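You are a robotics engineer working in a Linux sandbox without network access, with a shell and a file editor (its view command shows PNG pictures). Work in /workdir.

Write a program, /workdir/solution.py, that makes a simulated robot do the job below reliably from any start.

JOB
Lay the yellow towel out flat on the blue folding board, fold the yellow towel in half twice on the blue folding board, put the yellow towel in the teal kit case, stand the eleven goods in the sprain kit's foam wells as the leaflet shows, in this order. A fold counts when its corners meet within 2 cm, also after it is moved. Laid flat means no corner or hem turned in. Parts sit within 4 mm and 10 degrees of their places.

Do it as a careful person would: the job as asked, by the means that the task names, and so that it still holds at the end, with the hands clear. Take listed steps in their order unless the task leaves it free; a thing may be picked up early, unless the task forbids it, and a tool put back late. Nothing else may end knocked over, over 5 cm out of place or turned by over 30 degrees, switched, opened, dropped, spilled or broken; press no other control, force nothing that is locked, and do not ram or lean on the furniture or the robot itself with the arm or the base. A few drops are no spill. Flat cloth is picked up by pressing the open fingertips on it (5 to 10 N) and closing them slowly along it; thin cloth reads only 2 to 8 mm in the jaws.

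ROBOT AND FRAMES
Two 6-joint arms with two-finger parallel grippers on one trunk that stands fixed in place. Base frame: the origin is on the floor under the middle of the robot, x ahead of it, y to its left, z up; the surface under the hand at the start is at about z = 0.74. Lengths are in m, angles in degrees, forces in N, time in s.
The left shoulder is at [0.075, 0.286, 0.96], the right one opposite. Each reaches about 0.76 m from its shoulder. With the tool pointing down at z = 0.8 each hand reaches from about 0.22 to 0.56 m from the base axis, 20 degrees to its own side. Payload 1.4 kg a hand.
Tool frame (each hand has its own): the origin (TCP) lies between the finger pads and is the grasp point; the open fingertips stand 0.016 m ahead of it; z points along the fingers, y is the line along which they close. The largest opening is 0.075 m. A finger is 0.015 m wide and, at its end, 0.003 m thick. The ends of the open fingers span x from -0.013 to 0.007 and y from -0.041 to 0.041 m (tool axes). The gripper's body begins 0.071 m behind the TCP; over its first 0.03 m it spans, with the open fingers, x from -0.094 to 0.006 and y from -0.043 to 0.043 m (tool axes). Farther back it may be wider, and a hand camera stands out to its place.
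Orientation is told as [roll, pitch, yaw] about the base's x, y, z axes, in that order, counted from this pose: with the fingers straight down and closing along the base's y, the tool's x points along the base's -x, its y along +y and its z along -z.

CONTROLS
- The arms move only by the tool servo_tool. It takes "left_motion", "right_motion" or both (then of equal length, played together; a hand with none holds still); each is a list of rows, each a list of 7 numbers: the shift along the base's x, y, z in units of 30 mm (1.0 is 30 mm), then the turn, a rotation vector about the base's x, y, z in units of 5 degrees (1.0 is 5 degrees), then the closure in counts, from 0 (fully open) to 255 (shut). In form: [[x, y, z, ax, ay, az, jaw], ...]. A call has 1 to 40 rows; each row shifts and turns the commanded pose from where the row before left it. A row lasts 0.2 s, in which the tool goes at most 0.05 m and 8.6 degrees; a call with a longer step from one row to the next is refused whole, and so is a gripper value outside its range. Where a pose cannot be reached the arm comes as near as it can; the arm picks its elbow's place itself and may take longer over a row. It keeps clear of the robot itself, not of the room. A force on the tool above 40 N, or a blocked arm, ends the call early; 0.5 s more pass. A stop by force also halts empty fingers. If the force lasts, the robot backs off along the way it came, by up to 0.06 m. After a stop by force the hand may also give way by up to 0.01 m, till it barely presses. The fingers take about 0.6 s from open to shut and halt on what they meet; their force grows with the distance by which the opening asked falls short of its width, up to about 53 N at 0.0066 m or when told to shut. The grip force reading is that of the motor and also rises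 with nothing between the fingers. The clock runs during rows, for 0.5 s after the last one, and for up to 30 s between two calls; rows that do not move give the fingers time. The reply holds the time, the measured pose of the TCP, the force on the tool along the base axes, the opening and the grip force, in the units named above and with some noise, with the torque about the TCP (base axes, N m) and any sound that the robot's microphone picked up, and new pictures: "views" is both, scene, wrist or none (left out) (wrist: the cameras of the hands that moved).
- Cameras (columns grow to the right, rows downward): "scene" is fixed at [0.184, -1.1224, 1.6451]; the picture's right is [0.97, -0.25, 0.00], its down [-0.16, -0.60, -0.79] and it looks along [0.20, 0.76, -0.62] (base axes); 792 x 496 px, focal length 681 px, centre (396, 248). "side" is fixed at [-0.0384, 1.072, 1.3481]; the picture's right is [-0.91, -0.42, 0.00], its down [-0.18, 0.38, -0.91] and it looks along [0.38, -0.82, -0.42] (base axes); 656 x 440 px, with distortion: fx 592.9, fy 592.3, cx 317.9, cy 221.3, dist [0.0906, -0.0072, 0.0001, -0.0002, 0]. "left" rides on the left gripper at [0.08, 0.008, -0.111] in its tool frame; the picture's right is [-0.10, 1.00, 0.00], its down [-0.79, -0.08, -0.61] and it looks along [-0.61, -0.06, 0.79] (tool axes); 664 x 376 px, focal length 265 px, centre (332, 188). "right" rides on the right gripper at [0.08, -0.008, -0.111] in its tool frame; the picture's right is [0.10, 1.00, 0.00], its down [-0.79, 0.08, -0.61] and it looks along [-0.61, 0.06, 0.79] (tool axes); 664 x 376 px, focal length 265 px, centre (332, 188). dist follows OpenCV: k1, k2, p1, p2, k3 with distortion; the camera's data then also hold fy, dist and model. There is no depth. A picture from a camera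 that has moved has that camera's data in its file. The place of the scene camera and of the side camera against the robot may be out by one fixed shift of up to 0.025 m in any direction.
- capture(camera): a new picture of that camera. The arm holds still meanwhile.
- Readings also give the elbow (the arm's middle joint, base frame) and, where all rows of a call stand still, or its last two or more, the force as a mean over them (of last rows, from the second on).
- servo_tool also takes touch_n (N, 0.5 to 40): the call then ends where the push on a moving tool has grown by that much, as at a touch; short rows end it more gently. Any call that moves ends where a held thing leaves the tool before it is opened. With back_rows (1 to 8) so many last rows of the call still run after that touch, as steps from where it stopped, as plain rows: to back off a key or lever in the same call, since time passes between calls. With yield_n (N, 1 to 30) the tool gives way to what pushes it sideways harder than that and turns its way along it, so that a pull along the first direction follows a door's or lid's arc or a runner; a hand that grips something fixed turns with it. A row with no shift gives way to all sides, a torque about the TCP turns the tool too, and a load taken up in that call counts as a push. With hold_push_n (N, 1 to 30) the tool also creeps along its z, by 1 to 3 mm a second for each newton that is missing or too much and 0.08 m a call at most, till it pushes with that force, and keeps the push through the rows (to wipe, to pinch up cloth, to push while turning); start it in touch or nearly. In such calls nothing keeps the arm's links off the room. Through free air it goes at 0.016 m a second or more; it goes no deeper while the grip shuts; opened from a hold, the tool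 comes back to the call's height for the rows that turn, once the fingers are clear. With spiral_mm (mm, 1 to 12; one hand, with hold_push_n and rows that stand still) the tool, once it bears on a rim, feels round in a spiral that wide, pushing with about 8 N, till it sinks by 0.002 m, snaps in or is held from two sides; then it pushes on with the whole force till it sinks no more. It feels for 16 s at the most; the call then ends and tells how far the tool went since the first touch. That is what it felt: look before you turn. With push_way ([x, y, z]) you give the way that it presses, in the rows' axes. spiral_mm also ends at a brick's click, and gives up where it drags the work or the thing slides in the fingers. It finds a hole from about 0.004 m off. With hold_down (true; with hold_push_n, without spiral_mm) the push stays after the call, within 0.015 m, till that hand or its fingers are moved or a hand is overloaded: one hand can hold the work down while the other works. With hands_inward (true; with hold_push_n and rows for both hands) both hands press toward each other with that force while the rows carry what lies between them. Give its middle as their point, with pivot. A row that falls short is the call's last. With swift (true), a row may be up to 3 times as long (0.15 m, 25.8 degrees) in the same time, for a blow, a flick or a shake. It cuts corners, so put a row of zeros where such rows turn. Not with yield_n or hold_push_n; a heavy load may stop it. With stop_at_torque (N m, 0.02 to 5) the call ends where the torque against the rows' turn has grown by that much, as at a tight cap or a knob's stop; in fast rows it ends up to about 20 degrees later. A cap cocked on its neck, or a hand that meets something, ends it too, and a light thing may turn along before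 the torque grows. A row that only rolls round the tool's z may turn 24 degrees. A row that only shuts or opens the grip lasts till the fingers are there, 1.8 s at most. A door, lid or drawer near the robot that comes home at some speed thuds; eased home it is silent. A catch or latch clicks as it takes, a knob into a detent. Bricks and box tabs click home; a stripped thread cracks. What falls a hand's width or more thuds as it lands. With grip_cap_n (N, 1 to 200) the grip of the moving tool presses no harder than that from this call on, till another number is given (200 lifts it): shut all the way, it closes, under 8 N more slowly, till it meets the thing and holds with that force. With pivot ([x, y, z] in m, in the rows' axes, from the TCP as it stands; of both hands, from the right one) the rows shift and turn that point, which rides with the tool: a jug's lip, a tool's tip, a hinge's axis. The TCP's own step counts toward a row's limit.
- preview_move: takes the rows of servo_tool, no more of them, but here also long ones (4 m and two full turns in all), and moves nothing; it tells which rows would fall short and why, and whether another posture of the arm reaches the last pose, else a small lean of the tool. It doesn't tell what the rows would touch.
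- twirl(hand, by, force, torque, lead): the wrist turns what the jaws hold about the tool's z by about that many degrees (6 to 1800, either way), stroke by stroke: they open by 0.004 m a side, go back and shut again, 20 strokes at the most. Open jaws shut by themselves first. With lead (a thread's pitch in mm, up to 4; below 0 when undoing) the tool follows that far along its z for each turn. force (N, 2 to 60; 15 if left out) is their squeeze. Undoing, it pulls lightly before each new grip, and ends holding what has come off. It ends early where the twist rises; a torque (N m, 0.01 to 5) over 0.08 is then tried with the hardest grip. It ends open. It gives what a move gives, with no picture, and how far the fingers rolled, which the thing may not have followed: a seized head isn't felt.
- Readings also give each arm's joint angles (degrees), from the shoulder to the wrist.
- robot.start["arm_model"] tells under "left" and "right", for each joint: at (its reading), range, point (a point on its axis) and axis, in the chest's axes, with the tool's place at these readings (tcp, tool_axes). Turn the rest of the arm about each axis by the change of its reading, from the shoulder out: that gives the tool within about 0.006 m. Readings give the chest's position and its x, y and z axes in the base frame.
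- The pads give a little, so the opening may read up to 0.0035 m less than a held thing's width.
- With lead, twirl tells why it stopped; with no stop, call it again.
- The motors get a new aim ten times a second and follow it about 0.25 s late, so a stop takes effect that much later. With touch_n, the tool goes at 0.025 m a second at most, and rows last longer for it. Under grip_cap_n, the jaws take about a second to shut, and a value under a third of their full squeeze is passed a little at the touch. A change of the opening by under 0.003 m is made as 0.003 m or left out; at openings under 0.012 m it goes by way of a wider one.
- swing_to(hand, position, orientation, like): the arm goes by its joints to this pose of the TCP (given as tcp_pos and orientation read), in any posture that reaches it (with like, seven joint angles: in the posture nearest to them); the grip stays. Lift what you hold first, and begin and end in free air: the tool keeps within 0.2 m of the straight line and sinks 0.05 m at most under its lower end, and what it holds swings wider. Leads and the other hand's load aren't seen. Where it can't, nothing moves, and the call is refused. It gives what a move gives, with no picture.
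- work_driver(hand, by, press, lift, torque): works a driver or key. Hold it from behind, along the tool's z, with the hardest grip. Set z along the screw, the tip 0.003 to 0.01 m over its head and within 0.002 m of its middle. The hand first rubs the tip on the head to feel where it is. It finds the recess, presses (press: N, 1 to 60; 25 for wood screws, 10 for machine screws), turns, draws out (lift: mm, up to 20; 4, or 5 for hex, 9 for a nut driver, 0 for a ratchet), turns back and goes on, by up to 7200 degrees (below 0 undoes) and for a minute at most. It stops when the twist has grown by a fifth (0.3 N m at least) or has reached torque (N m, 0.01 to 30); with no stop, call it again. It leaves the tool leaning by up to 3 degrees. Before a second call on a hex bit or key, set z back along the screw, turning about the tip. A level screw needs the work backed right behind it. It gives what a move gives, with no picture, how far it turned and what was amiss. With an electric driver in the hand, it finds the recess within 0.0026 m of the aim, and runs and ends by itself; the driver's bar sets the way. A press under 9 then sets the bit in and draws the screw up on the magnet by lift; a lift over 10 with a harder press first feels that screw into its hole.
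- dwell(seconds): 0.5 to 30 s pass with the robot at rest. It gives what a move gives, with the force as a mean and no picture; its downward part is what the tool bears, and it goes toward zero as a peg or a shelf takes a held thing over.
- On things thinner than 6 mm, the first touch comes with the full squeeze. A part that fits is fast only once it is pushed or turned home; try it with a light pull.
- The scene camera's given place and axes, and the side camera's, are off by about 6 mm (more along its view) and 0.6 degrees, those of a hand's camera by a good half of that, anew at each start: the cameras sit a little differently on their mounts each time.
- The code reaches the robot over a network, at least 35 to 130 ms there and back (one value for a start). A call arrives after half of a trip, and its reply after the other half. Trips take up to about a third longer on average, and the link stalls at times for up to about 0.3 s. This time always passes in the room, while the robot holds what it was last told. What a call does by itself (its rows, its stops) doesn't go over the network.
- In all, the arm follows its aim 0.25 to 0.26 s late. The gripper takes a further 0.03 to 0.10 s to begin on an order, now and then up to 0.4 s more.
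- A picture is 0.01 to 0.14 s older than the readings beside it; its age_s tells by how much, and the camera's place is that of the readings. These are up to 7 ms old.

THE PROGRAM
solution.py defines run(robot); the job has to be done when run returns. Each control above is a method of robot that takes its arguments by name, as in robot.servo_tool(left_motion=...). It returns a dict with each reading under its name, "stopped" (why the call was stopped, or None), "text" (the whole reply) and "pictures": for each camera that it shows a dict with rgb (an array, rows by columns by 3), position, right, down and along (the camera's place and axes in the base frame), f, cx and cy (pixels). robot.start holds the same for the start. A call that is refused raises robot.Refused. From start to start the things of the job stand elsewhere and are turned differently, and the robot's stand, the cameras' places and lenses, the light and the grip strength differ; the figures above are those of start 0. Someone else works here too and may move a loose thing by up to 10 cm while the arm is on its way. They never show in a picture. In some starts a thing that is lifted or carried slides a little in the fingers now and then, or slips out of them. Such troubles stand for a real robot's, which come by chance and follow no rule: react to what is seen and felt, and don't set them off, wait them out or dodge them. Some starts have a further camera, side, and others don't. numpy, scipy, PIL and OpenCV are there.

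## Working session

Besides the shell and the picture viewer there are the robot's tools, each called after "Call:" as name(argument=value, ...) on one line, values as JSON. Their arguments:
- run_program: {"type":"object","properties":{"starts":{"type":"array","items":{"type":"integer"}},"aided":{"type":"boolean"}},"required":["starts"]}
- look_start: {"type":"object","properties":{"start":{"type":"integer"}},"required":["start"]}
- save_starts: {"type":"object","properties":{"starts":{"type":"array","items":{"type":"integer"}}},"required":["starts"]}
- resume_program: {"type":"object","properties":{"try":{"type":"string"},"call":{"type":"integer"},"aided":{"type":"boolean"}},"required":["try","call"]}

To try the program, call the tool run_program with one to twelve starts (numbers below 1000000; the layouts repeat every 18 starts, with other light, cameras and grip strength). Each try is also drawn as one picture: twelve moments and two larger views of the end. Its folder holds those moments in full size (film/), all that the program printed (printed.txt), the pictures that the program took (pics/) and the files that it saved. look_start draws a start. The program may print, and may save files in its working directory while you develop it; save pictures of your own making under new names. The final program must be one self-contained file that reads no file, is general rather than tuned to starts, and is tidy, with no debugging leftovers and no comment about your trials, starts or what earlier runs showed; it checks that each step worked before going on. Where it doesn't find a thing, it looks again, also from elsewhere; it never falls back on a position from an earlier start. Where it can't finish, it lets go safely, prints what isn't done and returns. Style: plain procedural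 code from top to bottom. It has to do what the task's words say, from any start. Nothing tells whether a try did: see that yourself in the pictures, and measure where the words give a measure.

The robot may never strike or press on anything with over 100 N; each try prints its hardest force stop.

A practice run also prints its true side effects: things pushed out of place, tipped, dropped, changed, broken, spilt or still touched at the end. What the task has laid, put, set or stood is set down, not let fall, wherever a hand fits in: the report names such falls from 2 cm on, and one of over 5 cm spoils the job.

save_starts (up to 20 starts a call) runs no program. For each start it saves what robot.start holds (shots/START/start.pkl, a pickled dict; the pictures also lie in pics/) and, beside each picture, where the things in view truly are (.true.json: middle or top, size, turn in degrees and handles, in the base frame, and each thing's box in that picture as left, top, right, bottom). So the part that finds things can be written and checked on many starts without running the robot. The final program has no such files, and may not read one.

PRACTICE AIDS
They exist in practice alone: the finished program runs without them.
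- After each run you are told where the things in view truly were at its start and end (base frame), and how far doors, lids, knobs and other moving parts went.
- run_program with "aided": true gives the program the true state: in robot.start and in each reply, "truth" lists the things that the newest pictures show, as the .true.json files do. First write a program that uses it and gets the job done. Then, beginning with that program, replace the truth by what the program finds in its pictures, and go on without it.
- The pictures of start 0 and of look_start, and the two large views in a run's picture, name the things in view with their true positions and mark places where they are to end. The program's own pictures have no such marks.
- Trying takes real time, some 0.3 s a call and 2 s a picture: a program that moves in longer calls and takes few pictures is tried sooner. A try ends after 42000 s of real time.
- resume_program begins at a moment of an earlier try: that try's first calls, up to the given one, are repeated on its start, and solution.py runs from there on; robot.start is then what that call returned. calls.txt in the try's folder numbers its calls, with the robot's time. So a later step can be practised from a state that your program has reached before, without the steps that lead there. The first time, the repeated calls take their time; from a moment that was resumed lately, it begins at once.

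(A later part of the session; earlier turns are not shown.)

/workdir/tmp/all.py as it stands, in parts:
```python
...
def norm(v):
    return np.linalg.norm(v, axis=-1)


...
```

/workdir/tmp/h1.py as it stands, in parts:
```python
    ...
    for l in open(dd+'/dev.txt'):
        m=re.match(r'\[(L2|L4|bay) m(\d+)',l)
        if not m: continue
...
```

```bash
cd /workdir; cat dev_stub.py; cat tmp/t1.py; cat tmp/flow2.py; ls runs | sed 's/_start.*//' | uniq -c
```

```text
import sys,os;sys.path.insert(0,'/workdir')
for f in ('lib','devlib','towdev','gooddev'): exec(open('/workdir/%s.py'%f).read())
job=run
def run(robot):
    try: job(Rec(robot));P('\nDONE')
    except Exception: P(traceback.format_exc()[-500:])
exec(open('/workdir/gl.py').read())
def hcrop(run,s,n,size=330):
    d=SimpleNamespace(**pickle.load(open(f'/workdir/runs/{run}_start{s}/h%02d.pkl'%n,'rb')));v=SimpleNamespace(**d.view);v.rgb=v.rgb.astype(np.float32)
    g=level_grid((-.045,-.045),.065,.13/size);fr=np.r_[d.point,d.axis]
    im=np.ascontiguousarray(sample(v.rgb,project(v,at_height(from_frame(fr,g),top_of(d.layers)))).astype(np.uint8))
    px=lambda p:tuple(np.round((np.asarray(p)-g[0,0])[::-1]/(.13/size)).astype(int).tolist())
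    C=np.array(d.T['own_corners']);C=C[np.argsort(norm(C[:,:2]-d.point))[:d.layers]];C=C[np.argsort(C[:,2])]
    for k,c in enumerate(C): p=px(to_frame(fr,on_level(v,project(v,c),top_of(d.layers))));cv2.circle(im,p,3,(255,0,0));cv2.putText(im,str(k),(p[0]+3,p[1]-3),0,.35,(255,0,0))
    if d.top is not None: cv2.drawMarker(im,px(d.top),(0,255,255),0,9)
    cv2.putText(im,'%s h%d gap %d'%(s,n,norm((C[:,None]-C)[...,:2]).max()*1000),(3,12),0,.42,(255,0,0));return im,d,v
if __name__=='__main__':
    ims=[]
    for a in sys.argv[1:]:
        run,s,n=a.split(':');ims.append(hcrop(run,s,int(n))[0])
    sheet(ims,4)
import sys,re,glob
run=sys.argv[1]
for d in sorted(glob.glob(f'/workdir/runs/{run}_start*'),key=lambda s:int(s.split('start')[-1])):
    out=[]
    for l in open(d+'/dev.txt'):
        m=re.match(r'\[(\w+) m(\d+) c\d+ t(\d+) r(\d+) sp([\d.]+)/(\S+) v\d+\] ?(\[[^\]]*\])?',l)
        if m: out.append({'L1':'m%s:%s'%(m[2],m[5]),'tail':'t','apex':'a'}.get(m[1],'%s.%s@%s[%s]'%(m[1],m[2],m[4],(m[7] or '[]')[1:-1].split()[m[1]!='L2'] if m[7] else '')))
        elif l.startswith('MISSED'): out.append('!'+'_'.join(l.split()[2:5]))
        elif l.startswith('gap'): out.append('g'+l.split()[1][:-2])
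        elif l.startswith('stage') and 'False' in l: out.append('X'+l.split()[1])
        elif l.startswith('FORCED'): out.append('FORCED')
        elif l.startswith('FOLDEDPICK'): out.append('\n     P'+l.split()[1][3:])
        elif l.startswith('DEVERR'): out.append('ERR')
        elif l.startswith('held') and out and 'P' in out[-1]: out.append('w'+l.split()[2])
    print(d.split('start')[-1],' '.join(out))
      1 002
      4 003
      4 004
     12 005
      1 006
      1 007
      1 008
      1 009
     12 010
      1 011
      1 012
      1 013
      1 014
      1 015
      1 016
      1 017
      1 018
      1 019
      1 020
     12 021
     12 022
     12 023
     12 024
     12 025
     12 026
     12 027
     12 028
     12 029
     12 031
      8 033
      8 034
     12 035
     12 040
```

```bash
cd /workdir; cat towdev.py; python3 tmp/flow2.py 040
```

```text
# dev wrappers for the towel: log every survey / pinch / miss with the truth. Logging never raises.
import re,contextlib
LIMIT=[125*60]
@contextlib.contextmanager
def safe():
    try: yield
    except Exception: P('DEVERR',traceback.format_exc()[-300:].replace('\n',' '))
def slim(v): return dict(camera=v.camera,rgb=v.rgb.astype(np.uint8),pose=v.pose,f=v.f,centre=v.centre,hidden=v.hidden>0,located=getattr(v,'located',0),gain=(cv2.GaussianBlur(v.rgb,(0,0),.7)[100,300]+2)/v.shade[100,300])
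def xygap():
    C=corners_true();D=norm((C[:,None]-C)[...,:2])*1000;return np.sort(D[np.triu_indices(4,1)]).round().astype(int)
def CT(): return ((corners_true()-[0,0,.746])*1000).round().astype(int).tolist()
def wrapper(name):
    def deco(f):
        old=globals()[name];globals()[name]=lambda *a,**k:f(old,*a,**k)
    return deco
DEV=SimpleNamespace(stage=-1,n=0,flip=None,mid=[])
@wrapper('survey_towel')
def _(old,hand,points,layers=1,wanted=None):
    if wanted is None and layers==1 and time.time()-S.robot.t0>LIMIT[0]: raise Stuck('dev time')
    shape=old(hand,points,layers,wanted)
    with safe():
        T=true_towel();NOTE[0]+=1;tag=('tail' if hand=='right' else 'apex') if wanted else 'bay' if layers==4 and shape.outline[:,1].mean()<S.x[BOARD][1]-.2 else 'L%d'%layers
        r=cv2.minAreaRect(shape.outline.astype(np.float32))
        P('\n[%s m%d c%d t%d r%d sp%.2f/%s v%s]'%(tag,NOTE[0],S.robot.n,S.reply['clock'],(time.time()-S.robot.t0)/60,shape.spread,T['lies_open'],''.join(str(int(v.located)) for v in shape.views)),*((xygap()[[1,5]],CT(),np.round(r[1],3)) if layers>1 else ()))
        cv2.imwrite('m%02d.png'%NOTE[0],map_image(shape,[c.point for c in corners_of(shape) if c.clean],T,'%d.%d %s %s'%(start_no(),NOTE[0],tag,T['lies_open']))[...,::-1])
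        if wanted is None:
            extra=[]
            if False:
                for i in (2,1)[:1+(layers==2)]:
                    c=four_corners(shape)[i].point
                    with safe(): extra.append(slim(look_at('left',at_height(patch(c,.04),BOARD_Z+.015),BOARD_Z+.085,[])))
            pickle.dump(dict(views=[slim(v) for v in shape.views],extra=extra,T=T,x=S.x,layers=layers,size=getattr(S,'size',None)),open('s%02d.pkl'%NOTE[0],'wb'));snapshot('snap%03d.pkl'%S.robot.n) if layers>1 or shape.spread>.94 else 0
    return shape
@wrapper('press_and_close')
def _(old,grips):
    old(grips)
    with safe(): P('close',*['%s %.1f t%d s%d,%d z%d'%(h[0],opening(h)*1000,np.arccos(-g.pose[1][2,2])/DEG,*to_frame(np.r_[g.spot,heading_of(g.inward)],g.tip)*1000,(g.tip[2]-BOARD_Z)*1000) for h,g in grips.items()])
@wrapper('pinch')
def _(old,grips):
    with safe(): P('before',CT())
    old(grips)
    with safe(): S.robot.capture(camera='scene');P('after',CT());P('held',*['%s %.1f d%s'%(h[0],opening(h)*1000,np.sort((norm(corners_true()-tip_of(h))*1000).round().astype(int))[:2]) for h in grips])
@wrapper('give_up_grips')
def _(old):
    DEV.flip=None
    with safe():
        if sys.exc_info()[1]: P('MISSED',sys.exc_info()[1],(S.reply['stopped'] or '')[:70],re.findall(r'out of reach[^\n]*',S.reply['text'])[:1],[opening(h) for h in HANDS])
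    old()
@wrapper('flip')
def _(old,grips,goals,layers,offset):
    with safe(): P('flip',layers,[(h[0],(g.corner*1000).round(),((g.spot-g.corner)*1000).round(),(goals[h].point*1000).round()) for h,g in grips.items()])
    DEV.flip=goals;DEV.mid=[];old(grips,goals,layers,offset)
@wrapper('let_go')
def _(old,hands,sweep=(0,0)):
    if DEV.flip:
        with safe(): S.robot.capture(camera='scene')
        with safe(): P('end',[(h[0],(tip_of(h)*1000).round(),(DEV.flip[h].point*1000).round()) for h in hands if h in DEV.flip],CT())
        P('mid',DEV.mid);DEV.flip=None
    old(hands,sweep)
@wrapper('corner_in')
def _(old,view,corner,layers=1,within=.03):
    r=old(view,corner,layers,within)
    with safe():
        if DEV.flip: DEV.mid.append((view.camera[0],r and (r.point*1000).round().tolist(),CT()))
    return r
@wrapper('top_corner')
def _(old,view,corner,layers):
    r=old(view,corner,layers)
    with safe():
        DEV.n+=1;pickle.dump(dict(view=slim(view),T=true_towel(),x=S.x,point=corner.point,axis=corner.axis,layers=layers,top=r),open('h%02d.pkl'%DEV.n,'wb'))
        C=corners_true();C=C[np.argsort(norm(C[:,:2]-corner.point))[:layers]];C=to_frame(np.r_[corner.point,corner.axis],C[np.argsort(C[:,2])])
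        P('top h%d'%DEV.n,None if r is None else (r*1000).round(),'true %d'%(norm(C[:,None]-C).max()*1000),(C*1000).round().astype(int).tolist())
    return r
@wrapper('corner_gap')
def _(old,shape,index,layers):
    r=old(shape,index,layers);P('gap %.1f'%(r*1000));return r
@wrapper('has_reached')
def _(old,stage,shape):
    r=old(stage,shape)
    with safe():
        if stage>0: P('stage',stage,bool(r))
    if stage==3 and r and DEV.__dict__.get('force',0)>0: DEV.force-=1;P('FORCED');return False
    return r
@wrapper('look')
def _(old,camera):
    DEV.view=old(camera);return DEV.view
112 m1:0.43 t m3:0.38 m4:0.38 t !hangs_too_short) m6:0.30 t a m9:0.96 L2.10@14[12] g9 g11 L4.11@16[24] g19 X2 X1 t a m14:0.42 t a m17:0.83 m18:0.99 L2.19@36[24] g8 g15 L4.20@37[22] X2 X1 t a m23:0.85 m24:0.94 m25:0.99 L2.26@50[20] g10 g13 L4.27@53[19] g15 bay.28@57[13] g12
113 m1:0.32 t !hangs_too_short) m3:0.41 t a m6:0.79 m7:0.98 L2.8@12[15] g11 g13 L4.9@13[21] g20 X2 X1 !closed_on_nothing) m10:0.26 t !hangs_too_short) m12:0.36 t a m15:0.87 m16:0.88 m17:0.97 L2.18@29[10] g7 g5 L4.19@31[25] g21 X2 X1 t a m22:0.97 m23:0.89 m24:0.84 m25:0.91 t a m28:0.54 t !hangs_too_short) m30:0.26 t a m33:0.82 m34:0.82 !is_not_where m35:0.82 m36:0.81 t a m39:0.73 m40:0.71 m41:0.99 L2.42@94[18] g11 g10 L4.43@97[17] g11 bay.44@101[18] g16
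114 m1:0.37 t a m4:0.54 t !hangs_too_short) m6:0.34 t a m9:0.92 m10:1.00 L2.11@16[19] g6 g11 L4.12@18[28] X2 X1 t a m15:0.96 L2.16@27[7] g10 g8 L4.17@29[45] g7 bay.18@31[48] g5
115 m1:0.38 !closed_on_nothing) m2:0.40 t a m5:0.85 m6:0.98 L2.7@12[16] g10 g12 L4.8@13[19] g14 bay.9@15[23] g21 X3 X2 t a m12:0.51 t a m15:0.90 m16:0.89 m17:0.84 m18:0.90 t !hangs_too_short) m20:0.45 t a m23:0.56 t a m26:0.86 m27:0.97 m28:0.98 m29:0.99 L2.30@63[25] X1 t a m33:0.93 m34:0.98 m35:0.99 m36:0.89 t a m39:0.68 t m41:0.36 t a m44:0.89 m45:0.89 m46:0.85 m47:0.97 m48:0.99 m49:1.00 t !hangs_too_short)
116 m1:0.33 t !hangs_too_short) m3:0.37 t a m6:0.79 m7:0.93 m8:0.98 L2.9@14[11] g4 g9 L4.10@16[16] g15 bay.11@18[27] g21 X3 X2 t a m14:0.97 L2.15@29[13] g10 g10 L4.16@31[16] g17 bay.17@33[46] g50 X3 X2 t a m20:0.98 L2.21@41[17] g9 g9 L4.22@43[24] g20 X2 X1 t a m25:0.96 m26:0.99 L2.27@57[26] g12 g24 X1 t a m30:0.99 m31:0.99 L2.32@75[11] g8 g11 L4.33@77[18] g12 bay.34@80[15] g12
117 m1:0.32 t a m4:0.56 !closed_on_nothing) m5:0.56 m6:0.28 t !hangs_too_short) m8:0.31 t !is_not_where m10:0.44 t a m13:0.60 m14:0.98 L2.15@24[14] g7 g10 L4.16@26[14] g14 bay.17@28[16] g11
118 m1:0.37 t a m4:0.98 L2.5@8[11] g10 g9 L4.6@9[14] g12 bay.7@11[14] g14
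119 m1:0.39 t a m4:0.99 L2.5@9[11] g13 g10 L4.6@11[16] g13 bay.7@13[13] g12
120 m1:0.33 t m3:0.46 t a !is_out_of m6:0.29 t a m9:0.95 m10:0.98 L2.11@16[12] g10 g14 L4.12@17[13] g13 bay.13@19[11] g11
121 m1:0.35 t !hangs_too_short) m3:0.53 t a m6:0.72 m7:0.97 m8:0.94 m9:0.95 m10:0.90 t a m13:0.99 L2.14@23[20] g12 g9 L4.15@26[19] X2 X1 t !hangs_too_short) m17:0.48 !closed_on_nothing) m18:0.48 t !hangs_too_short) m20:0.40 t a m23:0.32 t a m26:1.00 L2.27@48[22] g10 g11 L4.28@51[27] g14 bay.29@55[20] g9
122 m1:0.45 t !hangs_too_short) m3:0.32 t a m6:0.72 m7:0.80 m8:0.75 m9:0.77 t a m12:0.85 m13:0.99 L2.14@25[11] g6 g9 L4.15@27[22] g16 bay.16@29[17] g13
123 m1:0.35 t a m4:0.93 m5:0.98 L2.6@9[24] g7 g12 !did_not_take L2.7@10[22] X2 g1 g4 L4.8@12[30] X2 X1 t a m11:0.97 L2.12@19[16] g12 g14 L4.13@21[14] g9 bay.14@24[17] g8
```

```bash
cd /workdir; for r in 028 040; do for d in runs/${r}_start*; do grep -E '^\[(L2|L4|bay)|^top h|^stage' $d/dev.txt | sed -E 's/^\[(L2|L4|bay) (m[0-9]+).*/\n\1 \2/' | tr '\n' ' ' | sed -E 's/ (L2|L4|bay) /\n\1 /g' | grep -E '^(L4|bay)' | sed "s/^/${d#*start} /"; echo; done; done | grep -v '^$' | cut -c1-170
```

```text
65 L4 m6 top h3 [ -7. -19.] true 15 [[-3, -9], [0, -13], [-4, -2], [-5, -17]] stage 2 False stage 1 False 
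65 L4 m12 top h6 [  0. -13.] true 14 [[-1, -12], [-4, -3], [-8, -1], [-2, -14]] stage 2 True 
65 bay m13 top h7 [  2. -22.] true 23 [[-5, -1], [-6, -6], [-7, -4], [3, -23]] stage 3 False stage 2 False 
65 L4 m19 top h10 [-12.  -9.] true 13 [[-9, -8], [-11, -2], [1, -8], [-10, -13]] stage 2 True 
65 bay m20 top h11 [-10. -14.] true 17 [[-9, -5], [0, -9], [-12, 0], [-10, -17]] stage 3 True 
66 L4 m9 top h3 [ -3. -14.] true 15 [[6, -10], [2, -3], [-1, -1], [2, -17]] stage 2 True 
66 bay m10 top h4 [ -2. -13.] true 15 [[0, -1], [-2, 0], [-4, 1], [-1, -14]] stage 3 True 
67 L4 m9 top h3 [ -1. -12.] true 17 [[-3, -17], [-7, -14], [-4, 0], [1, -15]] stage 2 False stage 1 False 
67 L4 m18 top h8 [-5. -5.] true 19 [[8, -13], [6, -3], [-5, 1], [-7, -6]] stage 2 False stage 1 False 
68 L4 m10 top h3 [ -1. -16.] true 18 [[9, -7], [7, 0], [-4, -1], [-3, -16]] stage 2 True 
68 bay m11 top h4 [ -1. -15.] true 15 [[3, -5], [4, 2], [-3, 1], [-2, -13]] stage 3 True 
69 L4 m7 top h3 [  0. -13.] true 24 [[1, -23], [-4, -17], [-2, 1], [1, -14]] stage 2 False stage 1 False 
69 L4 m15 stage 2 False stage 1 False 
69 L4 m21 top h8 [-3. -9.] true 13 [[8, -13], [1, -2], [0, -4], [-5, -10]] stage 2 True 
69 bay m22 top h9 [ -4. -10.] true 12 [[5, -7], [-2, 2], [-1, -1], [-2, -10]] stage 3 True 
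70 L4 m8 top h3 [ -2. -11.] true 16 [[3, -15], [0, -11], [1, 1], [-1, -10]] stage 2 True 
70 bay m9 top h4 [  0. -11.] true 14 [[-3, -16], [-7, -14], [-3, -2], [1, -12]] stage 3 True 
71 L4 m10 top h3 [  0. -16.] true 18 [[-4, -9], [-4, -3], [-7, 1], [-2, -17]] stage 2 True 
71 bay m11 top h4 [ -1. -14.] true 17 [[-7, -6], [-7, -3], [-9, 0], [-2, -16]] stage 3 True 
72 L4 m8 top h3 [ -2. -10.] true 15 [[6, 0], [-1, 5], [2, -1], [-2, -10]] stage 2 True 
72 bay m9 top h4 [ 0. -9.] true 12 [[5, 0], [0, 4], [2, 3], [1, -8]] stage 3 True 
73 L4 m7 top h3 [ -3. -10.] true 22 [[10, -16], [7, -7], [-3, 2], [-3, -9]] stage 2 True 
73 bay m8 top h4 [ -7. -12.] true 15 [[2, -9], [-3, -7], [-11, 0], [-7, -13]] stage 3 True 
74 L4 m6 top h3 [  1. -22.] true 23 [[6, -25], [3, -12], [5, -26], [1, -3]] stage 2 False stage 1 False 
74 L4 m17 top h6 [  0. -15.] true 17 [[5, -16], [3, -10], [2, -1], [2, -18]] stage 2 True 
74 bay m18 top h7 [ -1. -15.] true 16 [[-4, -9], [-4, -7], [-3, -2], [-1, -17]] stage 3 True 
75 L4 m8 top h3 [ 0. -2.] true 14 [[8, -11], [-2, -2], [0, -2], [-3, -5]] stage 2 True 
75 bay m9 top h4 [ -7. -13.] true 13 [[1, -1], [-8, -10], [-5, -10], [-5, -13]] stage 3 True 
76 L4 m14 top h3 [  0. -14.] true 16 [[-6, -14], [-3, -7], [2, 0], [-1, -16]] stage 2 True 
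76 bay m15 top h4 [ -1. -13.] true 19 [[-13, -15], [-8, -11], [-2, 1], [-2, -13]] stage 3 True 
112 L4 m11 top h3 [  0. -19.] true 24 [[5, -10], [5, -5], [-1, 2], [-1, -22]] stage 2 False stage 1 False 
112 L4 m20 stage 2 False stage 1 False 
112 L4 m27 top h8 [-11. -11.] true 18 [[3, -6], [-3, 3], [2, 1], [-13, -12]] stage 2 True 
112 bay m28 top h9 [ -8. -10.] true 13 [[-9, -1], [-9, 1], [-1, 0], [-10, -10]] stage 3 True 
113 L4 m9 top h3 [-16. -12.] true 20 [[5, -6], [1, 0], [-9, 0], [-15, -11]] stage 2 False stage 1 False 
113 L4 m19 top h6 [ -9. -19.] true 24 [[5, -13], [0, -6], [-13, 4], [-9, -17]] stage 2 False stage 1 False 
113 L4 m43 top h9 [-6. -7.] true 16 [[6, -8], [8, 0], [-2, 2], [-8, -5]] stage 2 True 
113 bay m44 top h10 [-12. -11.] true 17 [[2, -6], [2, 0], [-7, 1], [-12, -11]] stage 3 True 
114 L4 m12 stage 2 False stage 1 False 
114 L4 m17 top h5 [-1. -1.] true 44 [[7, -10], [4, -3], [14, -42], [-2, 0]] stage 2 True 
114 bay m18 top h6 [-5. -1.] true 48 [[3, -10], [1, -4], [16, -44], [-6, -1]] stage 3 True 
115 L4 m8 top h3 [ -5. -14.] true 18 [[10, -9], [6, -2], [2, -6], [-5, -17]] stage 2 True 
115 bay m9 top h4 [ -4. -21.] true 23 [[2, -4], [-2, 0], [-3, -11], [-4, -23]] stage 3 False stage 2 False 
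116 L4 m10 top h3 [ -1. -15.] true 16 [[-6, -1], [1, -1], [1, -1], [1, -15]] stage 2 True 
116 bay m11 top h4 [  1. -21.] true 26 [[-14, 2], [-1, -7], [-1, -6], [0, -21]] stage 3 False stage 2 False 
116 L4 m16 top h7 [ -9. -15.] true 15 [[-6, -8], [2, -3], [-2, -1], [-7, -16]] stage 2 True 
116 bay m17 top h8 [  8. -50.] true 45 [[12, -32], [2, -4], [14, -36], [8, -49]] stage 3 False stage 2 False 
116 L4 m22 top h11 [  0. -20.] true 23 [[-1, -1], [-5, 6], [-6, 1], [3, -16]] stage 2 False stage 1 False 
116 L4 m33 top h16 [ -1. -12.] true 18 [[-2, -4], [-6, 1], [-3, 0], [-2, -17]] stage 2 True 
116 bay m34 top h17 [  0. -12.] true 14 [[-2, -3], [-5, 0], [0, 0], [0, -14]] stage 3 True 
117 L4 m16 top h3 [ -1. -14.] true 14 [[4, -10], [3, -2], [0, -1], [-1, -15]] stage 2 True 
117 bay m17 top h4 [  0. -11.] true 16 [[-7, 1], [-3, -3], [-3, 0], [0, -13]] stage 3 True 
118 L4 m6 top h3 [ -2. -12.] true 13 [[-2, -12], [-2, -4], [1, -2], [-3, -15]] stage 2 True 
118 bay m7 top h4 [ -4. -14.] true 13 [[-2, -9], [-1, -5], [0, -1], [-4, -14]] stage 3 True 
119 L4 m6 top h3 [ -8. -11.] true 16 [[-7, -3], [1, 0], [0, -2], [-10, -12]] stage 2 True 
119 bay m7 top h4 [ -6. -11.] true 12 [[-10, -5], [-1, -3], [-2, -1], [-5, -13]] stage 3 True 
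120 L4 m12 top h3 [ -8. -11.] true 13 [[2, -8], [-2, -2], [3, 1], [-4, -10]] stage 2 True 
120 bay m13 top h4 [ -3. -11.] true 11 [[-1, -3], [-3, -1], [0, 0], [-2, -11]] stage 3 True 
121 L4 m15 stage 2 False stage 1 False 
121 L4 m28 top h5 [ -7. -13.] true 27 [[-15, -29], [-7, -6], [-7, -3], [-11, -15]] stage 2 True 
121 bay m29 top h6 [ 0. -9.] true 20 [[-11, -10], [-2, 6], [-3, 9], [-6, -4]] stage 3 True 
122 L4 m15 top h3 [  0. -16.] true 22 [[-2, -5], [-3, 3], [0, -1], [-2, -19]] stage 2 True 
122 bay m16 top h4 [  0. -13.] true 17 [[-8, -1], [-5, 0], [0, -1], [0, -16]] stage 3 True 
123 L4 m8 stage 2 False stage 1 False 
123 L4 m13 top h7 [ 0. -9.] true 13 [[-8, -7], [0, 3], [4, -2], [-4, -10]] stage 2 True 
123 bay m14 top h8 [-6. -6.] true 17 [[-14, -9], [-4, 4], [1, 0], [-6, -9]] stage 3 True 
```

```bash
cd /workdir; cat > tmp/u1.py <<'E'
import sys,re,glob,ast,numpy as np
rows=[]
for run in sys.argv[1:]:
  for d in sorted(glob.glob(f'/workdir/runs/{run}_start*'),key=lambda s:int(s.split('start')[-1])):
    last=None;l2=None;l4=None
    for l in open(d+'/dev.txt'):
        m=re.match(r'\[(L2|L4|bay|L1) m(\d+) .*?\] ?(?:\[[^\]]*\] (\[\[.*\]\]))?',l)
        if not m: continue
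        if m[1]=='L1': l2=l4=None;continue
        C=np.array(ast.literal_eval(m[3]),float)
        if m[1]=='L2':
            o=np.argsort(C[:,1]);R=o[:2][np.argsort(C[o[:2],2])];L=o[2:][np.argsort(C[o[2:],2])]
            w=C[L[0],:2]-C[R[0],:2];w/=np.linalg.norm(w);F=np.array([[w[1],-w[0]],w]).T
            l2=dict(s=d.split('start')[-1],m=m[2],idx=[L[0],L[1],R[1],R[0]],r=(C[R[1],:2]-C[R[0],:2])@F,l=(C[L[1],:2]-C[L[0],:2])@F,F=F,len=np.linalg.norm(C[L[0],:2]-C[R[0],:2]));rows.append(l2)
        elif l2 is not None:
            l2[m[1]]=(C[l2['idx'],:2]-C[l2['idx'][1],:2])@l2['F']
np.set_printoptions(precision=1,suppress=True,linewidth=200)
f=lambda a:' '.join('%4d'%round(x) for x in np.ravel(a))
for r in rows:
    if 'L4' in r: P=r['L4'];print('%4s %3s len %d R'%(r['s'],r['m'],r['len']),f(r['r']),'| L',f(r['l']),'|| L0',f(P[0]),' L2',f(P[2]),' L3',f(P[3]),' L3-L2',f(P[3]-P[2]),'gap %d'%np.linalg.norm(P[:,None]-P,axis=2).max())
    else: print('%4s %3s len %d R'%(r['s'],r['m'],r['len']),f(r['r']),'| L',f(r['l']))
A=np.array([np.r_[r['r'],r['l'],r['L4'][0],r['L4'][2],r['L4'][3],r['L4'][3]-r['L4'][2]] for r in rows if 'L4' in r])
print(np.median(A,0));print(1.48*np.median(abs(A-np.median(A,0)),0))
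import pickle;pickle.dump(rows,open('/workdir/tmp/u1.pkl','wb'))
E
python3 tmp/u1.py 028 040
```

```text
  65   5 len 279 R    5   18 | L   -2    4 || L0    1   -7  L2    4  -11  L3   -2  -15  L3-L2   -6   -4 gap 15
  65  11 len 276 R    1   12 | L   -3   10 || L0    3   -9  L2   -4    2  L3    2  -11  L3-L2    7  -13 gap 14
  65  18 len 277 R    7   13 | L   -5    4 || L0    2   -6  L2   12   -5  L3    1  -11  L3-L2  -11   -6 gap 12
  66   8 len 273 R   -2   10 | L   -4    7 || L0    4   -7  L2   -3    1  L3    1  -14  L3-L2    4  -15 gap 15
  67   8 len 275 R   -3   11 | L   -4    5 || L0    4   -4  L2    4   13  L3    8   -1  L3-L2    5  -15 gap 17
  67  16 len 295 R   11   13 | L   -2   10
  67  17 len 291 R   12   10 | L   -2   10 || L0    3  -10  L2  -11    2  L3  -12   -5  L3-L2   -1   -7 gap 19
  68   9 len 276 R    5   12 | L   -2    7 || L0    2   -7  L2  -11   -1  L3  -10  -16  L3-L2    1  -15 gap 18
  69   6 len 297 R   -4    9 | L   -6    4 || L0    6   -5  L2    1   18  L3    5    4  L3-L2    4  -15 gap 24
  69  14 len 276 R   14   12 | L    4    9 || L0   -5   -9  L2   -5    3  L3  -18  -22  L3-L2  -13  -24 gap 28
  69  20 len 298 R   12   16 | L   -8   11 || L0    8  -11  L2   -1   -2  L3   -6   -8  L3-L2   -5   -6 gap 13
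  70   7 len 297 R    7    9 | L   -7    4 || L0    3   -4  L2    1   12  L3    0    1  L3-L2   -1  -11 gap 16
  71   9 len 276 R   -5   10 | L   -1    5 || L0    0   -6  L2   -2    4  L3    2  -14  L3-L2    4  -18 gap 18
  72   7 len 297 R    4   10 | L   -7    5 || L0    7   -5  L2    3   -6  L3    0  -15  L3-L2   -3   -9 gap 15
  73   6 len 275 R    1   11 | L   -5   10 || L0    4   -9  L2  -10    9  L3  -10   -2  L3-L2    0  -11 gap 22
  74   5 len 287 R    3    7 | L   -4   13 || L0    3  -13  L2   -3    9  L3    2  -14  L3-L2    5  -23 gap 23
  74  16 len 277 R   -1    9 | L   -1    6 || L0    2   -6  L2   -1    9  L3   -1   -8  L3-L2    0  -17 gap 16
  75   7 len 278 R   -5   15 | L  -11    9 || L0   11   -9  L2    2   -1  L3   -1   -3  L3-L2   -3   -2 gap 14
  76  13 len 275 R    1    7 | L    2    8 || L0   -4   -7  L2    5    7  L3    1   -9  L3-L2   -3  -16 gap 16
 112  10 len 297 R   -1   12 | L   -2    5 || L0    1   -5  L2   -6    6  L3   -5  -18  L3-L2    1  -24 gap 24
 112  19 len 279 R   19   15 | L    5    9 || L0   -6   -9  L2    0    1  L3  -15  -15  L3-L2  -15  -16 gap 21
 112  26 len 277 R   12   16 | L   -6    8 || L0    7   -9  L2    5   -2  L3   -9  -15  L3-L2  -14  -12 gap 18
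 113   8 len 279 R    0   15 | L   -3    4 || L0    4   -5  L2  -10    0  L3  -16  -12  L3-L2   -6  -12 gap 20
 113  18 len 294 R   -1   10 | L   -5    6 || L0    6   -6  L2  -15    7  L3   -7  -13  L3-L2    7  -20 gap 24
 113  42 len 278 R   12   13 | L    2    7 || L0   -2   -8  L2  -10    2  L3  -16   -6  L3-L2   -6   -7 gap 16
 114  11 len 275 R   16   11 | L    4    8 || L0   -4   -8  L2   -3    6  L3  -20  -16  L3-L2  -17  -22 gap 27
 114  16 len 291 R    1    5 | L   -3    6 || L0    3   -7  L2   -6    3  L3   11  -39  L3-L2   17  -41 gap 44
 115   7 len 298 R   10   12 | L   -3    8 || L0    4   -7  L2   -4   -4  L3  -10  -15  L3-L2   -7  -11 gap 18
 115  30 len 299 R   20   15 | L    1    8
 116   9 len 277 R   -4   10 | L    6    1 || L0   -7    0  L2    0    0  L3    1  -14  L3-L2    1  -14 gap 16
 116  15 len 277 R    9   10 | L    6    6 || L0   -7   -6  L2   -4    2  L3   -8  -14  L3-L2   -3  -15 gap 15
 116  21 len 298 R    5   16 | L   -4    6 || L0    5   -7  L2    0   -5  L3   10  -22  L3-L2   10  -17 gap 23
 116  27 len 276 R   21   15 | L    6    4
 116  32 len 296 R   -3   11 | L   -4    6 || L0    4   -6  L2    3   -1  L3    4  -18  L3-L2    1  -17 gap 18
 117  15 len 276 R    2   14 | L   -8    6 || L0    1   -8  L2   -3    1  L3   -4  -13  L3-L2   -1  -14 gap 14
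 118   5 len 278 R    3   11 | L   -2    7 || L0   -1   -8  L2    3    2  L3   -2  -11  L3-L2   -5  -13 gap 13
 119   5 len 279 R    8    7 | L    5    2 || L0   -8   -2  L2   -1   -2  L3  -11  -12  L3-L2  -10  -10 gap 16
 120  11 len 297 R    3   12 | L   -5    6 || L0    4   -6  L2    4    3  L3   -2   -9  L3-L2   -7  -12 gap 13
 121  14 len 257 R    0   14 | L  -13   15 || L0   12  -14  L2    6   -4  L3    7  -18  L3-L2    1  -14 gap 19
 121  27 len 257 R    6    9 | L    5   21 || L0  -10  -22  L2    1    3  L3   -5   -9  L3-L2   -6  -12 gap 27
 122  14 len 295 R    2   11 | L   -3    7 || L0    1   -8  L2    3   -4  L3    1  -22  L3-L2   -2  -18 gap 22
 123   6 len 298 R   15   19 | L   -9    9
 123   7 len 288 R   19   12 | L   -9    9 || L0    8   -9  L2   -7    0  L3  -22  -13  L3-L2  -15  -13 gap 30
 123  12 len 276 R    8   14 | L    6    9 || L0   -8  -10  L2    4   -4  L3   -4  -13  L3-L2   -8   -9 gap 13
[  2.9  11.1  -3.3   6.9   3.2  -7.1  -0.9   1.4  -2.2 -13.1  -2.2 -14. ]
[6.1 2.1 3.2 2.9 3.8 2.3 5.9 5.1 7.3 4.3 5.5 4.3]
```

```bash
cd /workdir; grep -n -A14 -E '^\[L1 m18 ' runs/040_start112/dev.txt | cut -c1-330; cat > tmp/u2.py <<'E'
import sys,re,glob,ast,numpy as np
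A=lambda s:np.array(ast.literal_eval(s),float)
f=lambda a:' '.join('%4d'%round(x) for x in np.ravel(a))
rows=[]
for run in sys.argv[1:]:
  for d in sorted(glob.glob(f'/workdir/runs/{run}_start*'),key=lambda s:int(s.split('start')[-1])):
    L=open(d+'/dev.txt').read().split('\n')
    for i,l in enumerate(L):
        if not l.startswith('flip 1'): continue
        back=L[max(i-8,0):i][::-1]
        before=A(next(x for x in back if x.startswith('before'))[7:]);after=A(next(x for x in back if x.startswith('after'))[6:])
        close=next(x for x in back if x.startswith('close'))
        if not L[i+1].startswith('end'): continue
        nums=lambda s:np.array(re.findall(r'-?\d+\.?\d*',s),float)
        fl=nums(l)[1:].reshape(2,3,2);fh=re.findall(r"'(.)'",l)
        e=nums(L[i+1]);tips=e[:10].reshape(2,5);end=e[10:].reshape(4,3);eh=re.findall(r"'(.)'",L[i+1])
        mid=ast.literal_eval(L[i+2][4:])
        nx=next(x for x in L[i:] if x.startswith('[L'));m=re.match(r'\[(L2) m(\d+) .*?\] ?(?:\[[^\]]*\] (\[\[.*\]\]))?',nx)
        if not m: continue
        fin=A(m[3]);out='%4s %3s'%(d.split('start')[-1],m[2]);R={}
        for h in 'rl':
            c,sp,g=fl[fh.index(h)];t=tips[eh.index(h)]
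            a=np.linalg.norm(before[:,:2]-c,axis=1).argmin();b=np.linalg.norm(before[:,:2]-g,axis=1).argmin()
            md=[x for x in mid if x[0]==h][0];M=np.array(md[2],float)
            R[h]=dict(res=fin[a,:2]-fin[b,:2],goal_err=t[3:]-M[b,:2],drag=fin[b,:2]-M[b,:2],drag0=M[b,:2]-before[b,:2],tip=t[:2]-t[3:],ct=end[a,:2]-t[:2],rel=fin[a,:2]-end[a,:2],sp=sp,cerr=c-before[a,:2],z=end[a,2],tz=t[2]-746,g=g)
            r=R[h];out+=' |%s res%s gerr%s drag%s %s tip%s sp%s c-tip%s z%2d rel%s'%(h,f(r['res']),f(r['goal_err'][0]),f(r['drag0'][0]),f(r['drag'][0]),f(r['tip'][0]),f(sp[0]),f(r['ct'][0]),r['z'],f(r['rel'][0]))
        rows.append((R['r']['res'][0],out,R))
for r in sorted(rows,key=lambda r:r[0]): print(r[1])
import pickle;pickle.dump(rows,open('/workdir/tmp/u2.pkl','wb'))
E
python3 tmp/u2.py 028 040
```

```text
116:[L1 m18 c264 t658 r34 sp0.99/1.0 v11]
117-snapshot 264
118-before [[273, 361, 11], [567, 367, 9], [570, 93, 14], [280, 83, 4]]
119-close r 5.2 t9 s-6,0 z1 l 2.6 t5 s-4,-2 z1
120-after [[297, 351, 52], [560, 369, 9], [567, 91, 12], [302, 86, 26]]
121-held r 5.2 d[ 15 252] l 2.6 d[ 23 249]
122-flip 1 [('r', array([281.,  86.]), array([28., 12.]), array([579.,  95.])), ('l', array([274., 359.]), array([ 27., -18.]), array([571., 370.]))]
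123-end [('r', array([532., 118., 760.]), array([575.,  95.])), ('l', array([545., 359., 764.]), array([565., 370.]))] [[542, 375, 33], [566, 370, 8], [567, 92, 12], [532, 107, 11]]
124-mid [('r', [574.0, 99.0], [[420, 364, 128], [561, 369, 9], [567, 91, 12], [420, 97, 110]]), ('l', [563.0, 371.0], [[420, 364, 128], [561, 369, 9], [567, 91, 12], [420, 97, 110]])]
125-
126-[L2 m19 c286 t706 r36 sp0.49/0.52 v11] [ 24 288] [[572, 379, 8], [567, 370, 3], [559, 91, 8], [578, 105, 20]] [0.153 0.283]
127-snapshot 286
128-top h4 [1. 0.] true 10 [[-5, -8], [0, 1]]
129-gap 8.6
130-top h5 [-6.  1.] true 23 [[7, -23], [-6, -3]]
  71   9 |r res  -4   10 gerr  10 drag  -4   -3 tip -38 sp  28 c-tip  -5 z15 rel  26 |l res  -1    5 gerr   3 drag  -4    0 tip -29 sp  27 c-tip  -3 z19 rel  28
  75   7 |r res  -4   15 gerr   4 drag  -6  -12 tip -49 sp  32 c-tip   4 z12 rel  25 |l res -10   10 gerr  -1 drag  -7   12 tip -28 sp  27 c-tip   0 z15 rel  31
 116   9 |r res  -4   10 gerr   4 drag  -4   -6 tip -45 sp  28 c-tip  -6 z33 rel  37 |l res   6    1 gerr   2 drag  -1    3 tip -24 sp  27 c-tip  -2 z38 rel  33
  66   8 |r res  -3   10 gerr   2 drag  -5   -7 tip -51 sp  31 c-tip   1 z14 rel  38 |l res  -5    7 gerr  -4 drag  -8    5 tip -24 sp  28 c-tip  -2 z35 rel  30
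  69   6 |r res  -3    9 gerr   3 drag  -6  -16 tip -44 sp  29 c-tip  -5 z26 rel  27 |l res  -5    5 gerr   2 drag  -2   11 tip -26 sp  28 c-tip  -1 z31 rel  31
  67   8 |r res  -2   11 gerr   9 drag  -2  -13 tip -45 sp  30 c-tip  -1 z15 rel  22 |l res  -4    5 gerr   6 drag  -1   19 tip -25 sp  26 c-tip  -2 z28 rel  36
 116  32 |r res  -2   11 gerr   4 drag  -5   -3 tip -42 sp  30 c-tip  -1 z17 rel  34 |l res  -4    6 gerr   4 drag  -1   14 tip -26 sp  28 c-tip  -2 z36 rel  34
  74  16 |r res  -1    9 gerr   1 drag   0   -5 tip -44 sp  29 c-tip   5 z15 rel  32 |l res  -1    6 gerr   1 drag  -8    5 tip -29 sp  29 c-tip  -1 z37 rel  33
 113   8 |r res  -1   15 gerr   3 drag  -4    0 tip -41 sp  27 c-tip  -4 z17 rel  41 |l res  -3    4 gerr  -1 drag  -7    3 tip -24 sp  27 c-tip  -1 z28 rel  26
 113  18 |r res  -1   10 gerr   6 drag  -2    2 tip -43 sp  28 c-tip   1 z18 rel  37 |l res  -5    6 gerr  -3 drag  -1    2 tip -23 sp  28 c-tip  -1 z27 rel  24
 121  14 |r res   0   14 gerr   2 drag  -6   -7 tip -45 sp  31 c-tip  -3 z14 rel  39 |l res -13   15 gerr   9 drag   0    2 tip -24 sp  28 c-tip   4 z11 rel   0
  65  11 |r res   1   12 gerr   8 drag  -4   -3 tip -42 sp  30 c-tip -10 z36 rel  42 |l res  -3   10 gerr   6 drag  -6    6 tip -25 sp  25 c-tip   0 z27 rel  22
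  76  13 |r res   1    7 gerr   9 drag  -3  -11 tip -44 sp  29 c-tip   1 z12 rel  24 |l res   2    8 gerr   8 drag  -6   10 tip -26 sp  27 c-tip  -2 z18 rel  32
 112  10 |r res   1   12 gerr   3 drag   1   -1 tip -41 sp  31 c-tip  -4 z15 rel  42 |l res  -1    5 gerr   0 drag  -7   15 tip -25 sp  22 c-tip   0 z23 rel  39
 114  16 |r res   1    5 gerr   3 drag   0    0 tip -39 sp  31 c-tip  -9 z13 rel  46 |l res  -3    6 gerr   4 drag  -4    9 tip -26 sp  27 c-tip  -6 z34 rel  34
  73   6 |r res   2   11 gerr   8 drag  -7  -11 tip -47 sp  29 c-tip  -5 z28 rel  35 |l res  -4   10 gerr   2 drag  -3   11 tip -25 sp  25 c-tip   0 z30 rel  30
 120  11 |r res   2   12 gerr   3 drag  -5    0 tip -43 sp  26 c-tip   0 z16 rel  42 |l res  -5    6 gerr  -2 drag -12   11 tip -20 sp  25 c-tip   2 z17 rel  26
 122  14 |r res   2   11 gerr   7 drag  -5   -2 tip -44 sp  30 c-tip  -1 z12 rel  38 |l res  -3    7 gerr  -1 drag  -1    9 tip -25 sp  28 c-tip   2 z16 rel  30
 117  15 |r res   3   14 gerr   3 drag  -9   -8 tip -46 sp  31 c-tip  -3 z12 rel  41 |l res  -8    7 gerr   0 drag  -7    6 tip -26 sp  28 c-tip  -2 z16 rel  26
 118   5 |r res   3   11 gerr   0 drag  -1   -9 tip -48 sp  31 c-tip  -2 z11 rel  44 |l res  -2    7 gerr   1 drag  -4    8 tip -23 sp  27 c-tip  -2 z15 rel  30
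  74   5 |r res   4    7 gerr   2 drag  -1   -1 tip -39 sp  30 c-tip  -3 z14 rel  43 |l res  -3   13 gerr  -3 drag  -2    4 tip -30 sp  26 c-tip   5 z16 rel  29
  65   5 |r res   5   18 gerr   3 drag  -4   -9 tip -48 sp  33 c-tip  -4 z11 rel  45 |l res  -2    4 gerr   0 drag -14    2 tip -21 sp  22 c-tip  -1 z14 rel  22
  72   7 |r res   5   10 gerr   3 drag  -5   -5 tip -39 sp  30 c-tip  -4 z20 rel  40 |l res  -7    6 gerr   1 drag   1   10 tip -29 sp  27 c-tip   3 z12 rel  28
  68   9 |r res   6   12 gerr  11 drag  -4   -4 tip -42 sp  31 c-tip -13 z34 rel  46 |l res  -1    7 gerr   3 drag  -4    6 tip -27 sp  26 c-tip   0 z29 rel  29
 116  21 |r res   6   16 gerr   5 drag  -8    0 tip -47 sp  33 c-tip  -7 z13 rel  55 |l res  -4    6 gerr   0 drag  -2    3 tip -23 sp  25 c-tip  -1 z29 rel  23
 121  27 |r res   6    9 gerr   4 drag  -8   -1 tip -41 sp  31 c-tip  -4 z14 rel  46 |l res   5   21 gerr  10 drag  -3    0 tip -28 sp  28 c-tip   1 z16 rel  22
  65  18 |r res   7   13 gerr   7 drag  -7   -5 tip -43 sp  28 c-tip  -2 z11 rel  40 |l res  -5    4 gerr   0 drag  -1    5 tip -22 sp  28 c-tip  -5 z14 rel  27
  70   7 |r res   7    9 gerr   6 drag  -6   -3 tip -43 sp  33 c-tip  -4 z17 rel  45 |l res  -7    4 gerr   2 drag  -3    9 tip -25 sp  24 c-tip  -3 z15 rel  28
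 119   5 |r res   8    7 gerr   5 drag  -3   -2 tip -45 sp  32 c-tip  -2 z14 rel  48 |l res   5    2 gerr   3 drag  -4    6 tip -24 sp  26 c-tip   0 z14 rel  32
 123  12 |r res   8   14 gerr   1 drag   1   -5 tip -44 sp  29 c-tip  -8 z13 rel  54 |l res   6    9 gerr   1 drag  -3    2 tip -27 sp  30 c-tip   1 z17 rel  33
 116  15 |r res  10    9 gerr   3 drag  -8  -15 tip -48 sp  32 c-tip  -9 z12 rel  49 |l res   7    5 gerr  -2 drag  -2    3 tip -24 sp  26 c-tip   2 z16 rel  34
 115   7 |r res  11   12 gerr  10 drag  -6   -5 tip -40 sp  28 c-tip  -6 z30 rel  42 |l res  -3    8 gerr   0 drag  -7   10 tip -24 sp  26 c-tip   0 z37 rel  31
  67  16 |r res  13   11 gerr   4 drag  -5   -2 tip -41 sp  31 c-tip  -4 z18 rel  52 |l res  -1   10 gerr   6 drag   1    6 tip -29 sp  24 c-tip  -2 z33 rel  30
  69  20 |r res  13   15 gerr  11 drag  -7   -4 tip -42 sp  30 c-tip  -4 z24 rel  44 |l res  -7   11 gerr  -3 drag   3    7 tip -24 sp  28 c-tip  -4 z35 rel  31
 113  42 |r res  13   12 gerr   6 drag  -5   -4 tip -44 sp  29 c-tip   0 z18 rel  47 |l res   2    7 gerr   5 drag   0    5 tip -29 sp  28 c-tip  -3 z36 rel  34
 112  26 |r res  14   14 gerr   8 drag  -7   -5 tip -43 sp  32 c-tip   1 z16 rel  43 |l res  -5    9 gerr  -1 drag  -1    1 tip -25 sp  24 c-tip   2 z27 rel  20
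  69  14 |r res  15   11 gerr  11 drag  -8   -7 tip -45 sp  33 c-tip  -1 z11 rel  43 |l res   5    9 gerr   0 drag   0    2 tip -27 sp  29 c-tip  -2 z18 rel  36
 114  11 |r res  16   11 gerr  13 drag  -6   -5 tip -50 sp  34 c-tip  -8 z 9 rel  56 |l res   4    8 gerr   7 drag  -2    2 tip -23 sp  27 c-tip  -6 z28 rel  28
 123   6 |r res  16   18 gerr   6 drag -10   -6 tip -44 sp  29 c-tip  -5 z12 rel  53 |l res  -9    9 gerr  -1 drag   1    6 tip -23 sp  27 c-tip   0 z16 rel  21
 112  19 |r res  19   14 gerr   8 drag  -3   -8 tip -43 sp  28 c-tip   0 z11 rel  46 |l res   5    9 gerr   4 drag  -6    6 tip -20 sp  27 c-tip  -3 z33 rel  30
 115  30 |r res  20   15 gerr   8 drag  -7    0 tip -44 sp  29 c-tip   2 z17 rel  54 |l res   1    8 gerr   1 drag  -2    6 tip -24 sp  29 c-tip   2 z18 rel  28
 116  27 |r res  22   13 gerr   4 drag  -8   -2 tip -43 sp  30 c-tip  -7 z12 rel  66 |l res   6    4 gerr   1 drag   0    1 tip -23 sp  25 c-tip   2 z16 rel  27
```

```bash
cd /workdir; grep -A26 -E '^\[L1 m(13|26) ' runs/040_start121/dev.txt | grep -v -E '^snapshot|^$' | cut -c1-300; cat tile.py | head -30; cat maps.py | head -20
```

```text
[L1 m13 c181 t472 r20 sp0.99/0.99 v11]
before [[591, 357, 8], [305, 375, 3], [309, 96, 3], [605, 103, 7]]
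close r 5.0 t13 s-1,1 z2 l 2.3 t9 s-2,0 z1
after [[591, 357, 8], [330, 370, 45], [336, 101, 33], [599, 98, 7]]
held r 5.0 d[ 13 256] l 2.3 d[ 18 252]
flip 1 [('r', array([310., 102.]), array([31.,  8.]), array([605., 106.])), ('l', array([306., 375.]), array([ 28., -19.]), array([602., 369.]))]
end [('r', array([556., 127., 760.]), array([601., 106.])), ('l', array([576., 358., 763.]), array([600., 365.]))] [[591, 355, 6], [580, 373, 11], [553, 119, 14], [599, 98, 7]]
mid [('r', [599.0, 114.0], [[591, 357, 8], [454, 376, 96], [453, 108, 106], [599, 98, 7]]), ('l', [599.0, 363.0], [[591, 357, 8], [454, 376, 96], [453, 108, 106], [599, 98, 7]])]
[L2 m14 c205 t521 r23 sp0.47/0.5 v11] [ 20 272] [[593, 355, 5], [580, 370, 22], [592, 112, 22], [592, 98, 7]] [0.147 0.283]
top h1 [-3. -8.] true 19 [[0, -16], [-13, -1]]
gap 12.9
top h2 [-9.  2.] true 13 [[3, -5], [-11, -4]]
gap 9.2
stage 1 True
before [[593, 355, 5], [580, 370, 22], [592, 112, 22], [592, 98, 7]]
close l 7.5 t21 s-14,-2 z3
after [[595, 346, 5], [582, 361, 22], [597, 118, 31], [589, 112, 14]]
held l 7.3 d[50 54]
flip 2 [('l', array([598., 103.]), array([-55.,  49.]), array([594., 374.]))]
end [('l', array([544., 327., 772.]), array([596., 383.]))] [[600, 376, 5], [588, 391, 23], [599, 315, 32], [586, 299, 28]]
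mid [('l', [597.0, 370.0], [[595, 349, 5], [582, 364, 22], [584, 229, 79], [572, 218, 59]]), ('l', [604.0, 383.0], [[593, 364, 5], [580, 378, 23], [582, 300, 29], [568, 283, 28]])]
[L4 m15 c231 t566 r26 sp0.24/0.27 v11] [ 7 19] [[600, 377, 5], [588, 391, 23], [594, 387, 28], [595, 373, 31]] [0.141 0.152]
--
[L1 m26 c383 t923 r44 sp1.00/1.0 v11]
before [[573, 354, 7], [290, 385, 3], [276, 107, 3], [574, 98, 3]]
close r 5.0 t11 s-7,3 z1 l 4.6 t9 s-3,1 z1
after [[569, 353, 7], [312, 373, 39], [291, 112, 24], [566, 95, 3]]
held r 5.0 d[ 24 240] l 4.6 d[ 13 250]
flip 1 [('r', array([276., 114.]), array([31., 16.]), array([571., 101.])), ('l', array([290., 387.]), array([ 28., -20.]), array([585., 369.]))]
end [('r', array([529., 137., 765.]), array([570., 101.])), ('l', array([552., 357., 760.]), array([580., 362.]))] [[569, 352, 6], [553, 371, 16], [525, 114, 14], [566, 96, 3]]
mid [('r', [571.0, 132.0], [[570, 352, 5], [437, 378, 114], [410, 116, 102], [566, 95, 3]]), ('l', [580.0, 362.0], [[570, 352, 5], [437, 378, 114], [410, 116, 102], [566, 95, 3]])]
[L2 m27 c406 t972 r48 sp0.50/0.51 v11] [ 22 278] [[570, 352, 3], [575, 373, 32], [571, 104, 18], [565, 95, 3]] [0.292 0.15 ]
top h3 [ 1. -1.] true 21 [[-15, -20], [-11, 1]]
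gap 10.9
top h4 [-5.  1.] true 10 [[4, -9], [-6, -4]]
gap 11.6
stage 1 True
before [[570, 352, 3], [575, 373, 32], [571, 104, 18], [565, 95, 3]]
close l 8.0 t16 s-15,-2 z3
after [[573, 340, 3], [578, 360, 32], [577, 129, 27], [570, 130, 7]]
held l 7.6 d[43 48]
flip 2 [('l', array([576., 100.]), array([-51.,  52.]), array([589., 384.]))]
end [('l', array([541., 323., 771.]), array([595., 374.]))] [[579, 351, 3], [587, 370, 29], [588, 309, 30], [578, 302, 25]]
mid [('l', [595.0, 371.0], [[573, 340, 3], [578, 360, 32], [571, 237, 90], [561, 233, 72]]), ('l', [600.0, 375.0], [[571, 350, 3], [577, 371, 31], [581, 306, 41], [572, 301, 26]])]
[L4 m28 c430 t1013 r51 sp0.24/0.27 v11] [10 27] [[579, 346, 3], [589, 368, 25], [590, 371, 32], [584, 359, 35]] [0.136 0.151]
import sys,glob
from PIL import Image,ImageDraw
def tile(files,cols=3,scale=1.0,out='/workdir/tmp/a.png'):
    ims=[Image.open(f).convert('RGB') if isinstance(f,str) else Image.fromarray(f) for f in files]
    w=int(max(i.width for i in ims)*scale);h=int(max(i.height for i in ims)*scale)
    W=Image.new('RGB',(w*cols,h*((len(ims)+cols-1)//cols)))
    for k,(f,i) in enumerate(zip(files,ims)):
        s=min(w/i.width,h/i.height)
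        i=i.resize((int(i.width*s),int(i.height*s)),Image.LANCZOS)
        ImageDraw.Draw(i).text((2,2),f.split('/')[-1] if isinstance(f,str) else str(k),fill=(255,0,0))
        W.paste(i,((k%cols)*w,(k//cols)*h))
    W.save(out)
if __name__=='__main__':
    tile(sys.argv[3:],int(sys.argv[1]),float(sys.argv[2]))
import sys,glob,cv2,numpy as np,os
run=sys.argv[1];sc=float(sys.argv[2]);cols=int(sys.argv[3]);ims=[]
if os.path.exists('tmp/a.png'): os.remove('tmp/a.png')
for s in sys.argv[4:]:
    s,_,sel=s.partition(':')
    for f in sorted(glob.glob(f'runs/{run}_start{s}/m*.png' if run!='-' else f'runs/{s}_start*/m*.png'))[slice(*[int(x) if x else None for x in sel.split(':')]) if sel else slice(None)]:
        ims.append(cv2.resize(cv2.resize(cv2.imread(f),(308,308)),None,fx=sc,fy=sc,interpolation=cv2.INTER_AREA))
ims+=[ims[0]*0]*(-len(ims)%cols)
cv2.imwrite('tmp/a.png',np.vstack([np.hstack(ims[i:i+cols]) for i in range(0,len(ims),cols)]))
```

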